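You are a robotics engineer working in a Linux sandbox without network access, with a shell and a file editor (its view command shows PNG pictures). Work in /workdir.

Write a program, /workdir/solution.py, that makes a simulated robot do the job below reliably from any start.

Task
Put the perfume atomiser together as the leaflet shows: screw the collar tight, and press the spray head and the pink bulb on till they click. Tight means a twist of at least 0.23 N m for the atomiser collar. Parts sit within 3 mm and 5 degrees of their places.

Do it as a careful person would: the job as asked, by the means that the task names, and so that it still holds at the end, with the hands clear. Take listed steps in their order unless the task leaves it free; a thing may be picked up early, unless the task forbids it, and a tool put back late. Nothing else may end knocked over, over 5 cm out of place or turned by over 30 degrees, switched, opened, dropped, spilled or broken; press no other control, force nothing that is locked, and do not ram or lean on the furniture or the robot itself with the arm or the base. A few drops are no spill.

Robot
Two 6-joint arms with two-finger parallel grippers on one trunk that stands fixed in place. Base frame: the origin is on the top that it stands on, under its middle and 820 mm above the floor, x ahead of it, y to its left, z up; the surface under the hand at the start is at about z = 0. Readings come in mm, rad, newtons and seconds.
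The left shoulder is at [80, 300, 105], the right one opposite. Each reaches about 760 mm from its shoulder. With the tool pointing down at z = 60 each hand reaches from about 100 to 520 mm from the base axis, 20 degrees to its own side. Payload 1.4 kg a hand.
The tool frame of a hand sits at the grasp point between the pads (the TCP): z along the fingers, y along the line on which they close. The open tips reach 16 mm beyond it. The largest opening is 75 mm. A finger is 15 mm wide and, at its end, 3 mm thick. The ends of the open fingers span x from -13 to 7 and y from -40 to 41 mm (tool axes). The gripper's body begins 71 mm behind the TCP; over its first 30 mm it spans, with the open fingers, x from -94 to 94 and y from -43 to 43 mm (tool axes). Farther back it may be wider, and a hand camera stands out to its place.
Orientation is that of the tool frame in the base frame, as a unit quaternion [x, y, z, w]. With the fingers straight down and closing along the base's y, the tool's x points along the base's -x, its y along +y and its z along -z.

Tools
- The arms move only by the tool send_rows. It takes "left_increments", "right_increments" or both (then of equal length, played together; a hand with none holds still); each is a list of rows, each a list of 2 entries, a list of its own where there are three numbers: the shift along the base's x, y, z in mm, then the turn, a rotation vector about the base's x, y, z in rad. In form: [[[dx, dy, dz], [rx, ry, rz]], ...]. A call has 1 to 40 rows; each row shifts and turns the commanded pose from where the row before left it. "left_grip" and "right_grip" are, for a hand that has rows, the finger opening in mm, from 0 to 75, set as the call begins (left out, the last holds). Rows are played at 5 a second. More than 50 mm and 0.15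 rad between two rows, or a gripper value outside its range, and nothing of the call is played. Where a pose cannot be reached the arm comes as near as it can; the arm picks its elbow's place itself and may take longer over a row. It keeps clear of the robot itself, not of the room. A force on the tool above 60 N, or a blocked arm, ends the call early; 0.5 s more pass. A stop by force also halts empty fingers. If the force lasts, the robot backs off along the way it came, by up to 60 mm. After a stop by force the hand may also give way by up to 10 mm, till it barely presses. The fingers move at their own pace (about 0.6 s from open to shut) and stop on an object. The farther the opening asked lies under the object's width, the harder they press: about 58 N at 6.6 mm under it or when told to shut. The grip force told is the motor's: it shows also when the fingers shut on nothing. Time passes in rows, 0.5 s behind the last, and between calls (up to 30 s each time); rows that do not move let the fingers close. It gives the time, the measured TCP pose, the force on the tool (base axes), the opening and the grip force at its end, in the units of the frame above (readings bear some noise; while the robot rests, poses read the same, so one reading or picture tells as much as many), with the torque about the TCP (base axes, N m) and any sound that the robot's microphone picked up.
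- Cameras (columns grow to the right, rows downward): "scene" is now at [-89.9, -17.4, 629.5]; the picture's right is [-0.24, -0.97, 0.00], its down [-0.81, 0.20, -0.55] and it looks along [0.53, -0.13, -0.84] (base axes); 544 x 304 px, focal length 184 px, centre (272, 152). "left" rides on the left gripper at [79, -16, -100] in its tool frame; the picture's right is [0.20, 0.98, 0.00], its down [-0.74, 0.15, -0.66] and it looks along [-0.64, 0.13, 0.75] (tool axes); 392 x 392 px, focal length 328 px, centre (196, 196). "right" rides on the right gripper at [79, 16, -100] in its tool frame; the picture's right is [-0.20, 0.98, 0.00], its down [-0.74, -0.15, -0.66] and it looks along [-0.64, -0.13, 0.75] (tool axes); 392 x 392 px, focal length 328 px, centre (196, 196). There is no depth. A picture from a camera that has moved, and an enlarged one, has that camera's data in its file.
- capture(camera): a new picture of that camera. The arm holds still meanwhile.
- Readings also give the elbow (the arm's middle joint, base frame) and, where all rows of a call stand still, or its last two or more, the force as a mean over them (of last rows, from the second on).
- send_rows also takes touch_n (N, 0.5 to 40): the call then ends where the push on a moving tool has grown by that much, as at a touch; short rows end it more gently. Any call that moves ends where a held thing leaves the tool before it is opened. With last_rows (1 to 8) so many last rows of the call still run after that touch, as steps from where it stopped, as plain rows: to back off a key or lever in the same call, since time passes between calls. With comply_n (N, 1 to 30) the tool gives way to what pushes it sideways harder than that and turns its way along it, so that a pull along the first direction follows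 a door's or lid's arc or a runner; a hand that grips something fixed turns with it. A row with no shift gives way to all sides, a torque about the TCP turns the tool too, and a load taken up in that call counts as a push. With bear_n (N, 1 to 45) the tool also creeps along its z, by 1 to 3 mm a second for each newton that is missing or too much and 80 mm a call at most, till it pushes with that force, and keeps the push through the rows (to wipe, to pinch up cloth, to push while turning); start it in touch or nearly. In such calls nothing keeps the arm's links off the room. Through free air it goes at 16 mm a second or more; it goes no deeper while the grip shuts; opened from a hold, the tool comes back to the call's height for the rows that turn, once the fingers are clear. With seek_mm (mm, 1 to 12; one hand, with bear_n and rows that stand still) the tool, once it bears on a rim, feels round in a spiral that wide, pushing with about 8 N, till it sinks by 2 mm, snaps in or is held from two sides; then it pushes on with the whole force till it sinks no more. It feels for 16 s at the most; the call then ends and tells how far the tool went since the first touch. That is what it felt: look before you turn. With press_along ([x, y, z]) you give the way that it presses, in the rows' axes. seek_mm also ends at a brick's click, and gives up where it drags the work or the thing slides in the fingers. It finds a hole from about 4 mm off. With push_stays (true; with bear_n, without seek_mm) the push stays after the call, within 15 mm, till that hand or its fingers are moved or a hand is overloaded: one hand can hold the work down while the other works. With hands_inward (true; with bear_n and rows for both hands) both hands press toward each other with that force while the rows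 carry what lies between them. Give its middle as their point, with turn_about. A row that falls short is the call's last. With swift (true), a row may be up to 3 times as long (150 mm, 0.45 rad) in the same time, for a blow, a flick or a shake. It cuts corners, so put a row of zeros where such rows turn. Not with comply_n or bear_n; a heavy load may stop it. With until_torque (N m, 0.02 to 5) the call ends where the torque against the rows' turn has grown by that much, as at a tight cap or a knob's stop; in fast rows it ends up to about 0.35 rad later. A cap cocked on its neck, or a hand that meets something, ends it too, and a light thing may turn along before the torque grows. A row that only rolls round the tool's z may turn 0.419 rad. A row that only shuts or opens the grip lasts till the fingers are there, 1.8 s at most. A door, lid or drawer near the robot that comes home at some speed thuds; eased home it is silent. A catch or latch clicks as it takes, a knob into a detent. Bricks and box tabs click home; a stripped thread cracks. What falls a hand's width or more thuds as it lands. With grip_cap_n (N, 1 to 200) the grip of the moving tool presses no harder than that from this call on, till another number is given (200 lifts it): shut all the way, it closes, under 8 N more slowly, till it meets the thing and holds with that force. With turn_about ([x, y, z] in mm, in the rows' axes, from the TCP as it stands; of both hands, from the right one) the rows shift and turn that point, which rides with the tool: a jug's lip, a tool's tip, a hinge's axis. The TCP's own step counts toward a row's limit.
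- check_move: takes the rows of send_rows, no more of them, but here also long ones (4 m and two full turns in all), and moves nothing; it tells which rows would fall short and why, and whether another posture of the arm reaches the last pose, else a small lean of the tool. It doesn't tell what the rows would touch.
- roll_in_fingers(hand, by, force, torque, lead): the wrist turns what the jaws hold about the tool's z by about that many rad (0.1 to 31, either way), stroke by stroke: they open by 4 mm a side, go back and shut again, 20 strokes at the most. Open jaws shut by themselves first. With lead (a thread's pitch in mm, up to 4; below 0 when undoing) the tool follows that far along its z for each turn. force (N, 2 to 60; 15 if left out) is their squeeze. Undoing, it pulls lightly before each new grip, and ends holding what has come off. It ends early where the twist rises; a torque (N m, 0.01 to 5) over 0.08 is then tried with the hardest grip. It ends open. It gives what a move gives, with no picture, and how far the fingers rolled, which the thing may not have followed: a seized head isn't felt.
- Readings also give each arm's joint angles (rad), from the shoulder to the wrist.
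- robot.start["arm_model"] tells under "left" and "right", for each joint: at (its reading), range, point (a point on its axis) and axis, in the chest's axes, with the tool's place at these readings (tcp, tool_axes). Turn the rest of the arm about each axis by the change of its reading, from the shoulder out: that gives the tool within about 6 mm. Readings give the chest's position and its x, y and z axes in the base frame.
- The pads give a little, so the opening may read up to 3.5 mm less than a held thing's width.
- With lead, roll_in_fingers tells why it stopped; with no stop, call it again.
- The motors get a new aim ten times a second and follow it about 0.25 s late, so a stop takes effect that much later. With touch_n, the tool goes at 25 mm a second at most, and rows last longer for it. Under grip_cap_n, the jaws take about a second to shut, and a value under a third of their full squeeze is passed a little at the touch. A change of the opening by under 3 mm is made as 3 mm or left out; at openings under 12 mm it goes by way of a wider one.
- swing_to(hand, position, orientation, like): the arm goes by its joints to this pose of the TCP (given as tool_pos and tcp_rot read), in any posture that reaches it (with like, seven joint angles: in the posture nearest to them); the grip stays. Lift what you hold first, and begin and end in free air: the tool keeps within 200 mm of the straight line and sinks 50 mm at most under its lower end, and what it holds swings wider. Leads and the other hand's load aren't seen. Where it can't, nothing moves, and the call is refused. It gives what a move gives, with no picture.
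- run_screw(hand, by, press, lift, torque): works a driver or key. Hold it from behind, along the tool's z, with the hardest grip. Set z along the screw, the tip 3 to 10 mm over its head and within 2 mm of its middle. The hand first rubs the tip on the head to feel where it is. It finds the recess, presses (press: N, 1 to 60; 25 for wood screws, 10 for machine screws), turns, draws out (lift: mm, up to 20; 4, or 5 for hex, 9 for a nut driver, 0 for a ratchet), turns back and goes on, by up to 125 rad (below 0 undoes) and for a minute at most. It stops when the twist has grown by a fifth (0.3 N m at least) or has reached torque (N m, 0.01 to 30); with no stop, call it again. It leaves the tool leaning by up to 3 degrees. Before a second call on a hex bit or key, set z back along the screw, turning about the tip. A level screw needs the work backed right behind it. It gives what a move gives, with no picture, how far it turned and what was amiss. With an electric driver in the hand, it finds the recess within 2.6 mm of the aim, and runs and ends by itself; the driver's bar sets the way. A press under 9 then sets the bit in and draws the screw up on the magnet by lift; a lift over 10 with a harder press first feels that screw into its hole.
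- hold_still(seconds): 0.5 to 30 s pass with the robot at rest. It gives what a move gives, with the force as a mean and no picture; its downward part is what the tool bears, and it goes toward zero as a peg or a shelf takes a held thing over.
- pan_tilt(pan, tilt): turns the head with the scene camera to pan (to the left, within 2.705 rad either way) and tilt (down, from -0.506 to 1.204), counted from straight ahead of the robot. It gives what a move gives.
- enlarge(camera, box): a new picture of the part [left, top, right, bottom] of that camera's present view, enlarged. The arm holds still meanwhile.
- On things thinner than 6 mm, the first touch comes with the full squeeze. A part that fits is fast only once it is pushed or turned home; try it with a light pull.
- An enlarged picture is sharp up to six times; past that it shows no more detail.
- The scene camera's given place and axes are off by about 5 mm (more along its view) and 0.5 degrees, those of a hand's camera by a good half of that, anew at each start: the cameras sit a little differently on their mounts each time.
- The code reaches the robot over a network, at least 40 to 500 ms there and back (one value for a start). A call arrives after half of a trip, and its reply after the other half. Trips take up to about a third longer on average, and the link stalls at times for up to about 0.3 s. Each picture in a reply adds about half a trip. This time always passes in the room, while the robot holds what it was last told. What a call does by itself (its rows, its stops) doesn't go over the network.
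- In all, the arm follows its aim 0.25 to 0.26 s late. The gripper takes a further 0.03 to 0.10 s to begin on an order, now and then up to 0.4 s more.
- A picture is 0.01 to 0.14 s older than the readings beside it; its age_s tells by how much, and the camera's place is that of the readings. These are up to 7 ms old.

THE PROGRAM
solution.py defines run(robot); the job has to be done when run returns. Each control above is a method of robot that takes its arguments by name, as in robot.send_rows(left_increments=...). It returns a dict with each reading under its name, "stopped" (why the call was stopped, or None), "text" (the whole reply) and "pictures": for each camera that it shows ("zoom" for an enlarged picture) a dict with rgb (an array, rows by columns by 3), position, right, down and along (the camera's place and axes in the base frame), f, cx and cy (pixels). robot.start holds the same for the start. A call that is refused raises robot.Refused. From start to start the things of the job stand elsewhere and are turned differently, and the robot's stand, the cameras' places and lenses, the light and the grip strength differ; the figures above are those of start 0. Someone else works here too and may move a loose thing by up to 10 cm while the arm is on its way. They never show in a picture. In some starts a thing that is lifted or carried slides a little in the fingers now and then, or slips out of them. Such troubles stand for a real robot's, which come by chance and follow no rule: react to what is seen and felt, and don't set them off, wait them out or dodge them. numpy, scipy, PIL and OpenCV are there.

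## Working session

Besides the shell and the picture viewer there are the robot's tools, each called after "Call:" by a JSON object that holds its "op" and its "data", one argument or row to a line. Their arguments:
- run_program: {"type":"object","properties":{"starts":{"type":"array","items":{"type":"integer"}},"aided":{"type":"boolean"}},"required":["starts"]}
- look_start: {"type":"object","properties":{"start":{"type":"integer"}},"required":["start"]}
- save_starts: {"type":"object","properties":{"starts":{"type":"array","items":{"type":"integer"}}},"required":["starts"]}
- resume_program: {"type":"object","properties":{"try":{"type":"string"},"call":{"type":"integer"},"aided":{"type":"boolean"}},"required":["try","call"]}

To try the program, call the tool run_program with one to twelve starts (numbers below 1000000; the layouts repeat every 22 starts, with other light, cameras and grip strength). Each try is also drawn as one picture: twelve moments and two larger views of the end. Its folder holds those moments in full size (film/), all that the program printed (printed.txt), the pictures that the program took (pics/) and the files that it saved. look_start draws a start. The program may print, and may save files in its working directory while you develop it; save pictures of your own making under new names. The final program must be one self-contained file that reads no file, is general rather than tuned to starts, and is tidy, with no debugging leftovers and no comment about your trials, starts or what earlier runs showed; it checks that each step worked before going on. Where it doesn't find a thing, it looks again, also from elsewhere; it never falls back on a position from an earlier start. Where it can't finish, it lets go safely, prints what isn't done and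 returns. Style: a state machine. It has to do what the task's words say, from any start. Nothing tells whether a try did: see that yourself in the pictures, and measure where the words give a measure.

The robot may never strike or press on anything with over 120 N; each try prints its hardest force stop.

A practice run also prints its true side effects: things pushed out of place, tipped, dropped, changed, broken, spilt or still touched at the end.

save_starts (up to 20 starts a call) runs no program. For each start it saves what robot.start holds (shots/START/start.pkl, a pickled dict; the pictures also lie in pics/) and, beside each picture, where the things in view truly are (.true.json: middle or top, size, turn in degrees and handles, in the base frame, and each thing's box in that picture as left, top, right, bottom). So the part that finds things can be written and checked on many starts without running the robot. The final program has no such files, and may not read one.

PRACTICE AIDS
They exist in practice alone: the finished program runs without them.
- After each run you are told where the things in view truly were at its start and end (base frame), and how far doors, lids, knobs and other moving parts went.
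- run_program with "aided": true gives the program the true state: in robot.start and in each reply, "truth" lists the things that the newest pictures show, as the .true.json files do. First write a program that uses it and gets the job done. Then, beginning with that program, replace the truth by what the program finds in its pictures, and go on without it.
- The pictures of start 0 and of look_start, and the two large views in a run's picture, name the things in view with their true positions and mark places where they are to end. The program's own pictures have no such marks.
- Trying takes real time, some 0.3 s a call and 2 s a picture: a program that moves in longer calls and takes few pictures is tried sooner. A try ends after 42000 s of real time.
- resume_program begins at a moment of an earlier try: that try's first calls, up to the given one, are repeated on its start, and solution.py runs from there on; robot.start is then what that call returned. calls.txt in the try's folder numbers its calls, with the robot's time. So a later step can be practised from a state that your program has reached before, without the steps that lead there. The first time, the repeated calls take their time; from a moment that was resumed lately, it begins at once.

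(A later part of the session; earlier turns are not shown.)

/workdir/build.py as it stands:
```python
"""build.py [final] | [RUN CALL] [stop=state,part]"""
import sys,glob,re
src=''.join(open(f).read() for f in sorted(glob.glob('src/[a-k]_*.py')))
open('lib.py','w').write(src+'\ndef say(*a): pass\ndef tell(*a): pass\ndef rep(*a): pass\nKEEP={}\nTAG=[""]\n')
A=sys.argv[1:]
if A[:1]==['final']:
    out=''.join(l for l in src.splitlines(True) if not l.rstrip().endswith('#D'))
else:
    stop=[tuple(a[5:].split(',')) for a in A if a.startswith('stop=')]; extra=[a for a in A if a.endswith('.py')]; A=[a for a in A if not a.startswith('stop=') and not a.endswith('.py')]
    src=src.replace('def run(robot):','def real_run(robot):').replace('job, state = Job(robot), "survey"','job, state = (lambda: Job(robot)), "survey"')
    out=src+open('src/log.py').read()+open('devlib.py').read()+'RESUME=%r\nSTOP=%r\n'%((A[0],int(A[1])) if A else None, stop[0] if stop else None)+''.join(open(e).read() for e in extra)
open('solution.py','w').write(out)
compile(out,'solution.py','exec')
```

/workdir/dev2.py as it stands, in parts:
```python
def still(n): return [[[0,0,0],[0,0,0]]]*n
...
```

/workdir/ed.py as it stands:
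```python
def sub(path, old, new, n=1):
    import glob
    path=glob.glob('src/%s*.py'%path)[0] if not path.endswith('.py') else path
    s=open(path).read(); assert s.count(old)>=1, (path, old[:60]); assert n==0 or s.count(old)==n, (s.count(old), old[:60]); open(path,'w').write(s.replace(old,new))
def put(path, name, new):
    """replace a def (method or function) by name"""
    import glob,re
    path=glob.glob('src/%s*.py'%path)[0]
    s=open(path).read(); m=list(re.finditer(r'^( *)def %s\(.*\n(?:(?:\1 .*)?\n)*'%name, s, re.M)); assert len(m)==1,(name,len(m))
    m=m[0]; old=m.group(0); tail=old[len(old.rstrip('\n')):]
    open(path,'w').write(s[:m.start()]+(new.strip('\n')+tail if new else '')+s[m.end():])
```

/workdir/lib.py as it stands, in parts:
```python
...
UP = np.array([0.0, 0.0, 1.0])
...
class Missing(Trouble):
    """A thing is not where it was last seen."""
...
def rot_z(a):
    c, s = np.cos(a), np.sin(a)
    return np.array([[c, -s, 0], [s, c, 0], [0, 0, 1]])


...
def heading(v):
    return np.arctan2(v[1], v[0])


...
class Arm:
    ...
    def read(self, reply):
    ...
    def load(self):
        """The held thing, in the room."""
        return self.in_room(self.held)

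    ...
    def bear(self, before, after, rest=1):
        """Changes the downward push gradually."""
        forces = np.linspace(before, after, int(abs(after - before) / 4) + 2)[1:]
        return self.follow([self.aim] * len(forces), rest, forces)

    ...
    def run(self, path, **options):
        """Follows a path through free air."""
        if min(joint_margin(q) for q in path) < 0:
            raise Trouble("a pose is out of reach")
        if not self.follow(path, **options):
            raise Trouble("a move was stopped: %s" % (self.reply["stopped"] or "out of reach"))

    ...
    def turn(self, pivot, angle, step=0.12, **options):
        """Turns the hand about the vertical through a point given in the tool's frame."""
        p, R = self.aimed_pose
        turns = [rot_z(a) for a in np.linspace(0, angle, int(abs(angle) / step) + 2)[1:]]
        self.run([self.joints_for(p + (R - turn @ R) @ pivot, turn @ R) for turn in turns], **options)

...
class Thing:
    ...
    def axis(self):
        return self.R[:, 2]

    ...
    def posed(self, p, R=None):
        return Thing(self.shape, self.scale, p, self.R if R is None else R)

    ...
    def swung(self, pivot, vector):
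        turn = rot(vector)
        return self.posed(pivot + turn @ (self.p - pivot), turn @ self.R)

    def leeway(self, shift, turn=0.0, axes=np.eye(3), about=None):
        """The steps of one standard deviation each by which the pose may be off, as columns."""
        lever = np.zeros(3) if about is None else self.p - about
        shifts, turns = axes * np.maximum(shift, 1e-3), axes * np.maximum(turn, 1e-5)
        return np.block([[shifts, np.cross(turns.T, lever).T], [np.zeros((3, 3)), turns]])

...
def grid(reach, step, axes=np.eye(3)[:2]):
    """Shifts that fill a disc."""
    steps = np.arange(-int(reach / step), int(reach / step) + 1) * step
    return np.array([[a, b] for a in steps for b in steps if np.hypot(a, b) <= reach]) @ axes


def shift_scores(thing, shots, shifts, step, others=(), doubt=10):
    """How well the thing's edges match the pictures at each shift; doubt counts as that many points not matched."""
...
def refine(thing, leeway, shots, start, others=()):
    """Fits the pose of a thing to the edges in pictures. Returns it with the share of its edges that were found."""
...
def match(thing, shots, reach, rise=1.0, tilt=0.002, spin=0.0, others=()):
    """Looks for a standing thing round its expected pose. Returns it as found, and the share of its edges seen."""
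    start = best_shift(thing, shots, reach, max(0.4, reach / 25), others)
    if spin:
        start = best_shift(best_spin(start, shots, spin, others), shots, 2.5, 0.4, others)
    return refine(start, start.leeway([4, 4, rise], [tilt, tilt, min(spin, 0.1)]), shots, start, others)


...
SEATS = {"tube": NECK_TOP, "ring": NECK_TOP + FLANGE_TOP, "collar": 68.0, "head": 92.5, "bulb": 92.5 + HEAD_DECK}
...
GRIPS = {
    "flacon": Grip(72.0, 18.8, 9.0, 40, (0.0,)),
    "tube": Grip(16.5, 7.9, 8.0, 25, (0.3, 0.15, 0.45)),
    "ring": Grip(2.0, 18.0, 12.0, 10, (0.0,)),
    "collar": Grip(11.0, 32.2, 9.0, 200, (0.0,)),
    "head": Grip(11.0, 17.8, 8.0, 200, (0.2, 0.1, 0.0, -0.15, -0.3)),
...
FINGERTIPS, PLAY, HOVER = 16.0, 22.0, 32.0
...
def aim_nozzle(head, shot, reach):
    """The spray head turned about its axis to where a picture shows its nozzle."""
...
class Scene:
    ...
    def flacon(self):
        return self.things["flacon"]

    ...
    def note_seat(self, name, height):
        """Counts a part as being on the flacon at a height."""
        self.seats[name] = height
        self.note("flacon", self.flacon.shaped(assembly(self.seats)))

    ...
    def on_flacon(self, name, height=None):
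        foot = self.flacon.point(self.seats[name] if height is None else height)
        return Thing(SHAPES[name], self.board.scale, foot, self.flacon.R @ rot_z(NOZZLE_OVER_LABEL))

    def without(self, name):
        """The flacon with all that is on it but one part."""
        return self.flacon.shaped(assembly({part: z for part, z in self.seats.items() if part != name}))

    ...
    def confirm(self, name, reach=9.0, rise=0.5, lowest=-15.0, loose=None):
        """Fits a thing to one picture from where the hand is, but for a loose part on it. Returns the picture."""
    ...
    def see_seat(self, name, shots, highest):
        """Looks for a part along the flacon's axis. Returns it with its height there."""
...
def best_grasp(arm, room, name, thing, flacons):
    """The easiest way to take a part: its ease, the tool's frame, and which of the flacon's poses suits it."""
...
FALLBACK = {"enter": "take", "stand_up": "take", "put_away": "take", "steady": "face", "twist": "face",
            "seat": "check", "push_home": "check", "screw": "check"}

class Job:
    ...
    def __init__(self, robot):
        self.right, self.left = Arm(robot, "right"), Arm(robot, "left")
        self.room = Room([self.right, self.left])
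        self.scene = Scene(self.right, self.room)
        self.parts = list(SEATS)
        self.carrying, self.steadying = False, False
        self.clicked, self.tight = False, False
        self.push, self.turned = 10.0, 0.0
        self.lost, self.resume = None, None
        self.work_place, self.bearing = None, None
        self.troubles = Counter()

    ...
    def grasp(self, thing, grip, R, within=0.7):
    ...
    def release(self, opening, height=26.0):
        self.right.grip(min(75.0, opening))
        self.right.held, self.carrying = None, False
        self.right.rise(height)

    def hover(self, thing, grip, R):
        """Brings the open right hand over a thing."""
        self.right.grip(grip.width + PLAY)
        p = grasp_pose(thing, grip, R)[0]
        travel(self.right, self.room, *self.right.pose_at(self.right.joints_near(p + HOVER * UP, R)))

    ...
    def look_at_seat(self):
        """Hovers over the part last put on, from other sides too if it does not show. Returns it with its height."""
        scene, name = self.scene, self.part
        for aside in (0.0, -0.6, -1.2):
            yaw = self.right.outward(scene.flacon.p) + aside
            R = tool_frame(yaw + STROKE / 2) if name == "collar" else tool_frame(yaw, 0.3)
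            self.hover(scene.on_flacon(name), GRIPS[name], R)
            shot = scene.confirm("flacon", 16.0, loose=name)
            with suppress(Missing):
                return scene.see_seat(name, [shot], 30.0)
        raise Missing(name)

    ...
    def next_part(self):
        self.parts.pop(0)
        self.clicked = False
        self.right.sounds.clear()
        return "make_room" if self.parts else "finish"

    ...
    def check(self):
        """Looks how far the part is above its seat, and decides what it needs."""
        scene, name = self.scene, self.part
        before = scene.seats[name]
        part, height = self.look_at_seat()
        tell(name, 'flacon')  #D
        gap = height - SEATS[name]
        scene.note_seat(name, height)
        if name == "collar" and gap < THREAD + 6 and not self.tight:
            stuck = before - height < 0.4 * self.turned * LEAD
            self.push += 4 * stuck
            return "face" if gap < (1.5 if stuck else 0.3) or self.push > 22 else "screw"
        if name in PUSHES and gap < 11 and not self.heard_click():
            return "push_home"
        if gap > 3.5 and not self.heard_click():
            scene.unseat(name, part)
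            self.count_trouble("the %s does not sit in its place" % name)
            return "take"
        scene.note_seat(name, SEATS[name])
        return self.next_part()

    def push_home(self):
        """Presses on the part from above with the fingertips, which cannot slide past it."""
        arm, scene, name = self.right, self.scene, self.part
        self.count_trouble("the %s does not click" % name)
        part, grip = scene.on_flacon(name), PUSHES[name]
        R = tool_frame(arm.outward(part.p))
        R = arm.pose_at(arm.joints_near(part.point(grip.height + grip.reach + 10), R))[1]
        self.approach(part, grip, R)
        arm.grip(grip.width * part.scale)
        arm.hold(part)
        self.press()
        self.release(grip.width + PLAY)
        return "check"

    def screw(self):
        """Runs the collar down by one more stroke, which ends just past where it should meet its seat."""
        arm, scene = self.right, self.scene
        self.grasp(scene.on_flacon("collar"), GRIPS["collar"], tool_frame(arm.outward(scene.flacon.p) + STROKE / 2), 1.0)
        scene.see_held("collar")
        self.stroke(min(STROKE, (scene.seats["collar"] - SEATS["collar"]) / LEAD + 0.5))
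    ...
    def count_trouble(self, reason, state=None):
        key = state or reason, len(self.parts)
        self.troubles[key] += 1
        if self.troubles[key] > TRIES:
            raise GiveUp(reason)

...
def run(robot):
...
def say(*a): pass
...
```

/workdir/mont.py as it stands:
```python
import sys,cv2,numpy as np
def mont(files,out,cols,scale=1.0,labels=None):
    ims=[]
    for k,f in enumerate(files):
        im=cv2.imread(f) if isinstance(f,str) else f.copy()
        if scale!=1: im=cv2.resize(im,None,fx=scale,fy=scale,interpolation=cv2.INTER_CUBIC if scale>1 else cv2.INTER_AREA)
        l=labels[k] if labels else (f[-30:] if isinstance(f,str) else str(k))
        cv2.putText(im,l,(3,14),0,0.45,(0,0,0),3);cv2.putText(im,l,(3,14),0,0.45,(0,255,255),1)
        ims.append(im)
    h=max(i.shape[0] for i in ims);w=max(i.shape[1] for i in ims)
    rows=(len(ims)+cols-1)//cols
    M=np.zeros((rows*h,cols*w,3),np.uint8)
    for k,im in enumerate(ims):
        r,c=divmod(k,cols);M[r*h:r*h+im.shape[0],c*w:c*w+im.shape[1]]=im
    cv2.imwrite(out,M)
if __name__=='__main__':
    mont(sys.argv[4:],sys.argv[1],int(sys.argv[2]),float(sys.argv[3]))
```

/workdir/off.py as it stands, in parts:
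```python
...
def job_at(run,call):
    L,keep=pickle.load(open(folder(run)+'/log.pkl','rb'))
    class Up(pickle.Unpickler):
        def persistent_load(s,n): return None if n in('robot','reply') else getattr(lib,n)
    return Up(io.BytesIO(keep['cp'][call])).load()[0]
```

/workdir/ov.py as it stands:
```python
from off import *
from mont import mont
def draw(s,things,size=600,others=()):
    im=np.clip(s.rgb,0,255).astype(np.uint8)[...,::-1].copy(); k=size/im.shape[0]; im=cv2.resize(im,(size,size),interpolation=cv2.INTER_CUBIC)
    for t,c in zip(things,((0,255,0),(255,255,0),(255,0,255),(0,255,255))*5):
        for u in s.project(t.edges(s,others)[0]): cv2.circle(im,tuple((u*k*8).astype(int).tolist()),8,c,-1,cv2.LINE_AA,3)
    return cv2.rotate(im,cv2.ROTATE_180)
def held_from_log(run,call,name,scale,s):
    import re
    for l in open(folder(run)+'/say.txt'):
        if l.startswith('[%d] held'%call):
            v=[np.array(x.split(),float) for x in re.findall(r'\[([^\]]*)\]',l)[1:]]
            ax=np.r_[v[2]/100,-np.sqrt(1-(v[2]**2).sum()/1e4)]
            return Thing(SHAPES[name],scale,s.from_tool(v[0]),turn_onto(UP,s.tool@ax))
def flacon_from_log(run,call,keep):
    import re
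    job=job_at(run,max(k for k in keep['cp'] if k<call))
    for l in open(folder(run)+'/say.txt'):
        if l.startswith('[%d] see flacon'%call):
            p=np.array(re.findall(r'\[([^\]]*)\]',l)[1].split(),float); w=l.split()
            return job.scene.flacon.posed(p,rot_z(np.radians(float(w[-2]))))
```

```bash
cd /workdir && cat > t.py <<'E'
from ov import *
import re
from multiprocessing import Pool
def one(run):
    out=[]
    calls=[int(m) for m in re.findall(r'\[(\d+)\] seat head',open('runs/'+run+'/say.txt').read())]
    if not calls: return out
    arm,shots,truth,L,keep=load(run); S={s.call:s for s in shots}
    for c in calls:
        s=S[c]; fl=flacon_from_log(run,c,keep); sc=job_at(run,max(k for k in keep['cp'] if k<c)).scene; sc.things['flacon']=fl
        part,h=sc.see_seat('head',[s],30.0)
        p2=match(part,[s],2.0,tilt=0.02,others=[sc.without('head')])[0]
        yaws=[np.degrees(heading(fl.R.T@-aim_nozzle(p,s,r).R[:,1])) for p,r in((part,.3),(p2,.3),(p2,.9))]
        T=s.truth; t=(T['spray head']['yaw']-T['cut glass flacon']['yaw']+180)%360-180
        fe=(np.degrees(heading(fl.R[:,0]))-T['cut glass flacon']['yaw']+90+180)%360-180
        out.append('%s true %3d est %s flacon err %.1f view %d'%(run[-3:],t,np.array(yaws).round(1),fe,np.degrees(heading((s.place-fl.p)@fl.R))))
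    return out
with Pool(2) as P: print('\n'.join(sum(P.map(one,[d[5:] for d in sorted(glob.glob('runs/04[67]*'))]),[])))
E
python3 t.py
```

```text
225 true   0 est [ 0.5 -0.1 -0.1] flacon err 0.2 view -27
226 true   0 est [ 2.7 -0.2 -0.2] flacon err 0.1 view -23
242 true   0 est [ 2.7 -0.2 -0.2] flacon err 0.0 view -25
251 true   1 est [4.  1.1 1.1] flacon err -0.3 view -19
254 true   0 est [-0.2 -0.8 -0.8] flacon err -0.6 view -26
255 true   0 est [ 2.5 -0.3 -0.3] flacon err 0.4 view 12
258 true   0 est [ 1.5 -0.2 -0.2] flacon err -0.6 view -22
260 true   2 est [2.1 1.  1. ] flacon err 0.1 view -24
261 true   0 est [-2.5 -1.9 -1.9] flacon err 0.5 view -116
265 true   0 est [-0.7 -0.7 -0.7] flacon err 1.4 view -26
267 true   1 est [2.2 1.7 1.7] flacon err 0.1 view -70
269 true  -1 est [-0.2  0.4  0.4] flacon err 0.6 view 6
271 true -45 est [1.6 1.6 1.6] flacon err -45.2 view 19
272 true  -4 est [-4.6 -3.4 -3.4] flacon err -0.3 view -29
274 true   0 est [1.1 1.1 1.1] flacon err 0.2 view -27
275 true  -1 est [-0.2 -0.7 -0.7] flacon err -1.0 view -27
276 true   0 est [0.2 0.7 0.7] flacon err -0.4 view -14
280 true   0 est [0.6 0.6 0.6] flacon err -0.2 view -25
281 true   1 est [0.3 0.3 0.3] flacon err -1.3 view -29
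284 true   0 est [-0.   1.7  1.7] flacon err 0.4 view 111
285 true   0 est [-0.5 -1.  -1. ] flacon err -0.1 view -27
```

```bash
cd /workdir && cat > e1.py <<'E'
from ed import *
put('j_scene','see_seat','''
    def see_seat(self, name, shot):
        """Looks for a part along the flacon's axis. Returns it with its height there."""
        part, shots, others = self.on_flacon(name, SEATS[name]), [shot], [self.without(name)]
        shifts = np.array([shift + UP * z for z in np.arange(-3, 30, 0.4) for shift in grid(0.5, 0.5)])
        part = part.posed(part.p + shifts[shift_scores(part, shots, shifts, 0.4, others).argmax()] * UP)
        part, share = refine(part, part.leeway([0.15, 0.15, 2], [0.002, 0.002, 0.05]), shots, part, others)
        height = (part.p - self.flacon.p)[2] / part.scale
        free, free_share = match(part, shots, 2.0, tilt=0.02, others=others)
        say('seat', name, height - SEATS[name], max(share, free_share))  #D
        if max(share, free_share) < 0.35:
            raise Missing(name)
        return aim_nozzle(free, shot, 0.9) if name == "head" else part, height
''')
sub('k_2','scene.see_seat(name, [shot], 30.0)','scene.see_seat(name, shot)')
sub('k_2','''        scene.note_seat(name, SEATS[name])
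        return self.next_part()
''','''        scene.note_seat(name, SEATS[name])
        self.askew = heading(part.R[:, 0] @ scene.on_flacon(name).R) if name == "head" else 0.0
        if name == 'head': say('ASKEW', np.degrees(self.askew))  #D
        return "aim" if abs(self.askew) > 0.05 else self.next_part()

    def aim(self):
        """Turns the spray head on its stem till the nozzle is over the label. Bearing down keeps the flacon still."""
        arm, scene, grip = self.right, self.scene, GRIPS["head"]
        self.count_trouble("the nozzle does not come over the label")
        head = scene.on_flacon("head")
        head = head.swung(head.p, UP * self.askew)
        R = best_grasp(arm, self.room, "head", head, [scene.flacon])[1]
        self.hover(head, grip, R)
        scene.confirm("flacon", loose="head")
        self.grasp(head.posed(scene.on_flacon("head").p), grip, R)
        self.push = max(22.0, self.push + 5)
        arm.bear(0, self.push)
        arm.turn(arm.held.p, -self.askew, step=0.04, push=self.push)
        arm.bear(self.push, 0)
        self.release(grip.width + PLAY)
        return "check"
''')
sub('k_2','''        self.push, self.turned = 10.0, 0.0
''','''        self.push, self.turned, self.askew = 10.0, 0.0, 0.0
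''')
sub('k_2','''"screw": "check"}''','''"screw": "check", "aim": "check"}''')
E
python3 e1.py; grep -E "STATE check \['head" runs/047_start272/say.txt runs/047_start271/say.txt; python3 build.py 047_start272 363
```

```text
runs/047_start272/say.txt:[363] STATE check ['head'] call 363 t 741 real 1137 cpu 44
runs/047_start271/say.txt:[277] STATE check ['head'] call 277 t 538 real 777 cpu 36
```

Call:
{"op": "resume_program", "data": {
  "try": "047_start272",
  "call": 363,
  "aided": true
}}

```text
start 272: the program ran to its end; ended at 866 s after 77 calls; force stops 0; side effects: none; picture: runs/049_start272/film.png
truly, at the start (base frame, mm): cut glass flacon middle [361.0, 12.0, 40.0], turned 168.0 degrees; atomiser collar middle [292.0, -213.0, 10.0], turned -161.0 degrees; spray head middle [338.0, -262.0, 26.0], turned -76.0 degrees; atomiser bulb middle [388.0, -321.0, 38.0], turned -76.0 degrees; roller heater lid middle [440.0, 318.0, 93.0], turned to -0.0 degrees (shut 0.0, open 95.0); roller heater middle [441.0, 318.0, 27.0], turned -76.0 degrees; roller heater switch middle [391.0, 228.0, 20.0], turned to -0.0 degrees (shut 0.0, open 50.0); atomiser parts board middle [357.0, -173.0, 28.0], turned -76.0 degrees; hair dryer middle [254.0, 286.0, 28.0], turned -76.0 degrees; rechargeable cell middle [485.0, -440.0, 0.0], turned -56.0 degrees; wax warmer cord middle [594.0, 198.0, 75.0]; wax warmer middle [487.0, 98.0, 29.0], turned -76.0 degrees; curling wand cord middle [618.0, -319.0, 41.0]; curling wand middle [412.0, -561.0, 10.0], turned -76.0 degrees; toothbrush charger middle [617.0, -271.0, 9.0], turned -76.0 degrees; ultrasonic cleaner lid middle [362.0, 551.0, 91.0], turned to -0.0 degrees (shut 0.0, open 100.0)
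truly, at the end (base frame, mm): cut glass flacon middle [330.0, -27.0, 40.0], turned -20.0 degrees; atomiser collar middle [330.0, -27.0, 79.0], turned -117.0 degrees; spray head middle [327.0, -33.0, 110.0], turned -20.0 degrees; atomiser bulb middle [330.0, -27.0, 143.0], turned -25.0 degrees; curling wand switch middle [383.0, -465.0, 36.0], turned to -0.0 degrees (shut 0.0, open 50.0); curling wand middle [412.0, -561.0, 10.0], turned -76.0 degrees; rechargeable cell middle [485.0, -440.0, 0.0], turned -56.0 degrees; atomiser parts board middle [356.0, -174.0, 28.0], turned -76.0 degrees; roller heater lid middle [440.0, 318.0, 93.0], turned to -0.0 degrees (shut 0.0, open 95.0); hair dryer middle [254.0, 286.0, 28.0], turned -76.0 degrees; roller heater switch middle [391.0, 228.0, 20.0], turned to -0.0 degrees (shut 0.0, open 50.0); roller drawer middle [142.0, -452.0, -130.0], slid to 40.2 (shut 0.0, open 240.0); lavender oil bottle pump middle [538.0, -617.0, 149.0], slid to -0.0 (shut 0.0, open 14.0); wax heat dial middle [402.0, 76.0, 32.0], turned to 0.0 degrees (shut 0.0, open 140.0); roller heater middle [441.0, 318.0, 27.0], turned -76.0 degrees; lavender oil bottle middle [544.0, -615.0, 58.0], turned -76.0 degrees
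truly, parts that move: roller heater lid turns from 0 (shut) to 95 (open) degrees: -0 at the start, -0 to -0 on the way, -0 at the end; roller heater switch turns from 0 (shut) to 50 (open) degrees: -0 at the start, -0 to -0 on the way, -0 at the end; ultrasonic cleaner lid turns from 0 (shut) to 100 (open) degrees: -0 at the start, -0 to -0 on the way, -0 at the end; wide middle drawer slides from 0 (shut) to 240 (open) mm: 0 at the start, 0 to 0 on the way, 0 at the end; lavender oil bottle pump slides from 0 (shut) to 14 (open) mm: -0 at the start, -0 to -0 on the way, -0 at the end; sprung minus contact slides from 0 (shut) to 4 (open) mm: -0 at the start, -0 to -0 on the way, -0 at the end; roller drawer slides from 0 (shut) to 240 (open) mm: 40.2 at the start, 40.2 to 40.2 on the way, 40.2 at the end; wax heat dial turns from 0 (shut) to 140 (open) degrees: 0 at the start, 0 to 0 on the way, 0 at the end
The atomiser is put together.
```

```bash
cd /workdir && W=150 ./sy | grep -vE "press|held|entry" | head -30; cat > fixlab.py <<'E'
_ds=dev_start
def dev_start(a,b):
    job,state=_ds(a,b); job.scene.flacon.R=rot_z(np.pi/4)@job.scene.flacon.R; return job,state
E
python3 build.py 047_start271 277 fixlab.py stop=take,bulb
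```

```text
[0] STATE check ['head'] call 363 t 741 real 1005 cpu 1
[3] see flacon [302.73 -21.07 11.64] [ 0.35 -1.77 0.22] yaw -109.9 0.77
[3] seat head -1.04 0.75
[3] head [327, -33] y-24 t0 z[94, 126]; flacon [330, -27] y-20 t0 z[0, 80];
[3] ASKEW -4.21
[3] STATE aim ['head'] call 366 t 744 real 1009 cpu 1
[6] see flacon [302.19 -21.42 11.51] [-0.54 -0.35 0.09] yaw -109.7 0.82
[15] gripped tcp [301.49 -22.43 125.07] off [ 0.09 0.65 -0.09] F [0.6 0. 1.3] T [-0.05 -0.07 0.05] open 16.80
[20] STATE check ['head'] call 383 t 772 real 1044 cpu 2
[23] see flacon [303.2 -21.2 11.8] [1.01 0.22 0.38] yaw -109.3 0.79
[23] seat head -1.09 0.78
[23] head [327, -33] y-20 t0 z[94, 126]; flacon [330, -27] y-20 t0 z[0, 80];
[23] ASKEW -1.17
[23] STATE make_room ['bulb'] call 386 t 774 real 1047 cpu 2
[23] STATE take ['bulb'] call 386 t 774 real 1047 cpu 3
[23] grasp bulb ease 12 z [ 0.3 -0.02 -0.96] x [-0.95 0.05 -0.3 ]
[26] see bulb [ 361.19 -316.96 21.67] [ 0.4 -0.88 0.27] yaw -75.9 0.96
[34] gripped tcp [ 360.23 -316.11 59.35] off [ 0.51 0.8 -0.11] F [ 0.4 -0.1 2.2] T [0. 0.06 0.02] open 36.40
[36] STATE enter ['bulb'] call 399 t 797 real 1069 cpu 3
[38] see flacon [303.55 -20.82 11.46] [0.35 0.38 0.04] yaw -109.5 0.84
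[41] see flacon [302.56 -21.53 10.11] [-0.99 -0.71 -1.31] yaw -109.5 0.62
[50] see flacon [301.93 -20.26 9.86] [-0.63 1.27 -1.56] yaw -109.5 0.63
[56] see flacon [302.11 -20.76 10.56] [ 0.17 -0.5 -0.86] yaw -109.5 0.63
[65] see flacon [301.08 -21.28 10.93] [-1.02 -0.52 -0.49] yaw -109.5 0.58
[66] dipped tcp [299.74 -24.83 168.25] off [-0.52 -0.87 -0.98] F [-2.1 -2.9 -0.4] T [0. 0.04 0. ] open 36.10
[66] ENTRY bulb 7.14 depth 7.14
[66] bulb [330, -27] y-25 t0 z[117, 174];
[66] STATE seat ['bulb'] call 429 t 847 real 1136 cpu 5
[70] EVENT snap None
[73] STATE check ['bulb'] call 436 t 858 real 1156 cpu 5
```

Call:
{"op": "resume_program", "data": {
  "try": "047_start271",
  "call": 277,
  "aided": true
}}

```text
start 271: the program ran to its end; ended at 584 s after 33 calls; force stops 0; side effects: none; picture: runs/050_start271/film.png
truly, at the start (base frame, mm): cut glass flacon middle [270.0, -40.0, 40.0], turned 62.0 degrees; atomiser bulb middle [349.0, -179.0, 38.0], turned -80.0 degrees; curling wand switch middle [338.0, -329.0, 36.0], turned to -0.0 degrees (shut 0.0, open 50.0); wax heat dial middle [395.0, 210.0, 32.0], turned to 0.0 degrees (shut 0.0, open 140.0); roller heater switch middle [395.0, 363.0, 20.0], turned to -0.0 degrees (shut 0.0, open 50.0); rechargeable cell middle [442.0, -311.0, 0.0], turned -60.0 degrees; wax warmer middle [482.0, 226.0, 30.0], turned -80.0 degrees; curling wand middle [360.0, -426.0, 10.0], turned -80.0 degrees; roller heater lid middle [450.0, 449.0, 94.0], turned to -0.0 degrees (shut 0.0, open 95.0); roller heater middle [451.0, 449.0, 27.0], turned -80.0 degrees; sprung minus contact middle [566.0, -298.0, 16.0], slid to -0.0 (shut 0.0, open 4.0); wax warmer cord middle [595.0, 318.0, 75.0];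 battery charger middle [578.0, -295.0, 6.0], turned -80.0 degrees; curling wand cord middle [583.0, -200.0, 41.0]; lavender oil bottle middle [489.0, -489.0, 59.0], turned -80.0 degrees; hair dryer middle [262.0, 430.0, 28.0], turned -80.0 degrees
truly, at the end (base frame, mm): cut glass flacon middle [265.0, -44.0, 40.0], turned -18.0 degrees; atomiser collar middle [265.0, -44.0, 79.0], turned 63.0 degrees; spray head middle [263.0, -49.0, 109.0], turned -19.0 degrees; atomiser parts board middle [328.0, -30.0, 28.0], turned -80.0 degrees; nail lamp button middle [558.0, -30.0, 101.0], slid to -0.0 (shut 0.0, open 3.0); wax heat dial middle [395.0, 210.0, 32.0], turned to 0.0 degrees (shut 0.0, open 140.0); nail lamp middle [529.0, 21.0, 45.0], turned -80.0 degrees; wax warmer plug middle [611.0, 310.0, 252.0], turned -80.0 degrees; roller heater switch middle [395.0, 363.0, 20.0], turned to -0.0 degrees (shut 0.0, open 50.0); wax warmer middle [482.0, 226.0, 30.0], turned -80.0 degrees; roller heater lid middle [450.0, 449.0, 94.0], turned to -0.0 degrees (shut 0.0, open 95.0); nail lamp plug middle [647.0, 113.0, 252.0], turned -80.0 degrees; toothbrush charger middle [585.0, -152.0, 9.0], turned -80.0 degrees; curling wand cord middle [583.0, -200.0, 41.0]; curling wand middle [360.0, -426.0, 10.0], turned -80.0 degrees; hair dryer middle [262.0, 430.0, 28.0], turned -80.0 degrees
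truly, parts that move: curling wand switch turns from 0 (shut) to 50 (open) degrees: -0 at the start, -0 to -0 on the way, -0 at the end; wax heat dial turns from 0 (shut) to 140 (open) degrees: 0 at the start, 0 to 0 on the way, 0 at the end; roller heater switch turns from 0 (shut) to 50 (open) degrees: -0 at the start, -0 to -0 on the way, -0 at the end; roller heater lid turns from 0 (shut) to 95 (open) degrees: -0 at the start, -0 to -0 on the way, -0 at the end; sprung minus contact slides from 0 (shut) to 4 (open) mm: -0 at the start, -0 to -0 on the way, -0 at the end; wide middle drawer slides from 0 (shut) to 240 (open) mm: 34.7 at the start, 34.7 to 34.7 on the way, 34.7 at the end; roller drawer slides from 0 (shut) to 240 (open) mm: 31.4 at the start, 31.4 to 31.4 on the way, 31.4 at the end; oil diffuser lid turns from 0 (shut) to 100 (open) degrees: -0 at the start, -0 to -0 on the way, -0 at the end
```

```bash
cd /workdir && W=150 ./sy | grep -vE "press|held|entry" | head -40
```

```text
[0] STATE check ['head'] call 277 t 538 real 713 cpu 1
[3] see flacon [261.87 -36.44 -1.99] [-0.52 0.06 -0.11] yaw -110.0 0.75
[3] seat head -0.40 0.73
[3] head [258, -46] y-64 t1 z[93, 125]; flacon [264, -43] y-19 t0 z[0, 79];
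[3] ASKEW -42.29
[3] STATE aim ['head'] call 280 t 540 real 716 cpu 1
[6] see flacon [261.56 -37.16 -1.96] [-0.3 -0.72 -0.07] yaw -109.1 0.79
[9] gripped tcp [261.14 -37.76 111.71] off [-0.06 0.38 0.4 ] F [-0.7 -1.4 3.1] T [-0.03 0.03 0.08] open 16.60
[14] STATE check ['head'] call 291 t 559 real 752 cpu 2
[17] see flacon [262.34 -37.08 -2.08] [ 0.78 0.08 -0.2 ] yaw -109.1 0.80
[17] seat head -0.17 0.76
[17] head [262, -49] y-22 t1 z[93, 126]; flacon [265, -44] y-18 t0 z[0, 79];
[17] ASKEW -3.77
[17] STATE aim ['head'] call 294 t 562 real 755 cpu 2
[20] see flacon [261.67 -36.67 -2.11] [-0.67 0.4 -0.22] yaw -108.0 0.81
[25] gripped tcp [260.92 -37.88 111.04] off [-0.73 -0.02 -0.12] F [ 0.7 -2.8 1.3] T [0.08 0.04 0.04] open 16.80
[30] STATE check ['head'] call 307 t 581 real 781 cpu 3
[33] see flacon [262.35 -36.55 -1.88] [0.68 0.12 0. ] yaw -108.5 0.78
[33] seat head -0.20 0.86
[33] head [263, -49] y-19 t1 z[93, 125]; flacon [265, -44] y-18 t0 z[0, 79];
[33] ASKEW -0.82
[33] STATE make_room ['bulb'] call 310 t 584 real 784 cpu 3
[33] STATE take ['bulb'] call 310 t 584 real 784 cpu 3
```

```bash
cd /workdir && ls && wc -l src/*.py && cat build.py
```

```text
away.py
build.py
cal.pkl
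dev.py
dev1.py
dev2.py
dev3.py
dev4.py
dev5.py
dev6.py
dev7.py
dev8.py
devlib.py
drop.py
e1.py
ed.py
en.py
fixlab.py
hd.pkl
hd.py
kin.py
lab.py
labels.pkl
labels0.pkl
labtest.py
lib.py
lib0.py
lib1.py
mont.py
mv.py
off.py
old
ov.py
pics
plan.py
prof.py
runs
shots
show.py
sm
solution.py
src
st6.py
st7.py
st8.py
start0
stiff.py
study.py
study2.py
study3.py
study4.py
study5.py
sy
t.py
t2.py
t3.py
t4.py
tab.py
tr.py
turnhead.py
two.py
v
   147 src/a_kin.py
   234 src/b_arm.py
    92 src/c_shot.py
   164 src/d_board.py
   243 src/e_shape.py
    62 src/f_kit.py
   118 src/g_room.py
    37 src/h_survey.py
   116 src/i_search.py
   313 src/j_scene.py
   197 src/k_1plan.py
   504 src/k_2job.py
    35 src/log.py
  2262 total
"""build.py [final] | [RUN CALL] [stop=state,part]"""
import sys,glob,re
src=''.join(open(f).read() for f in sorted(glob.glob('src/[a-k]_*.py')))
open('lib.py','w').write(src+'\ndef say(*a): pass\ndef tell(*a): pass\ndef rep(*a): pass\nKEEP={}\nTAG=[""]\n')
A=sys.argv[1:]
if A[:1]==['final']:
    out=''.join(l for l in src.splitlines(True) if not l.rstrip().endswith('#D'))
else:
    stop=[tuple(a[5:].split(',')) for a in A if a.startswith('stop=')]; extra=[a for a in A if a.endswith('.py')]; A=[a for a in A if not a.startswith('stop=') and not a.endswith('.py')]
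    src=src.replace('def run(robot):','def real_run(robot):').replace('job, state = Job(robot), "survey"','job, state = (lambda: Job(robot)), "survey"')
    out=src+open('src/log.py').read()+open('devlib.py').read()+'RESUME=%r\nSTOP=%r\n'%((A[0],int(A[1])) if A else None, stop[0] if stop else None)+''.join(open(e).read() for e in extra)
open('solution.py','w').write(out)
compile(out,'solution.py','exec')
```

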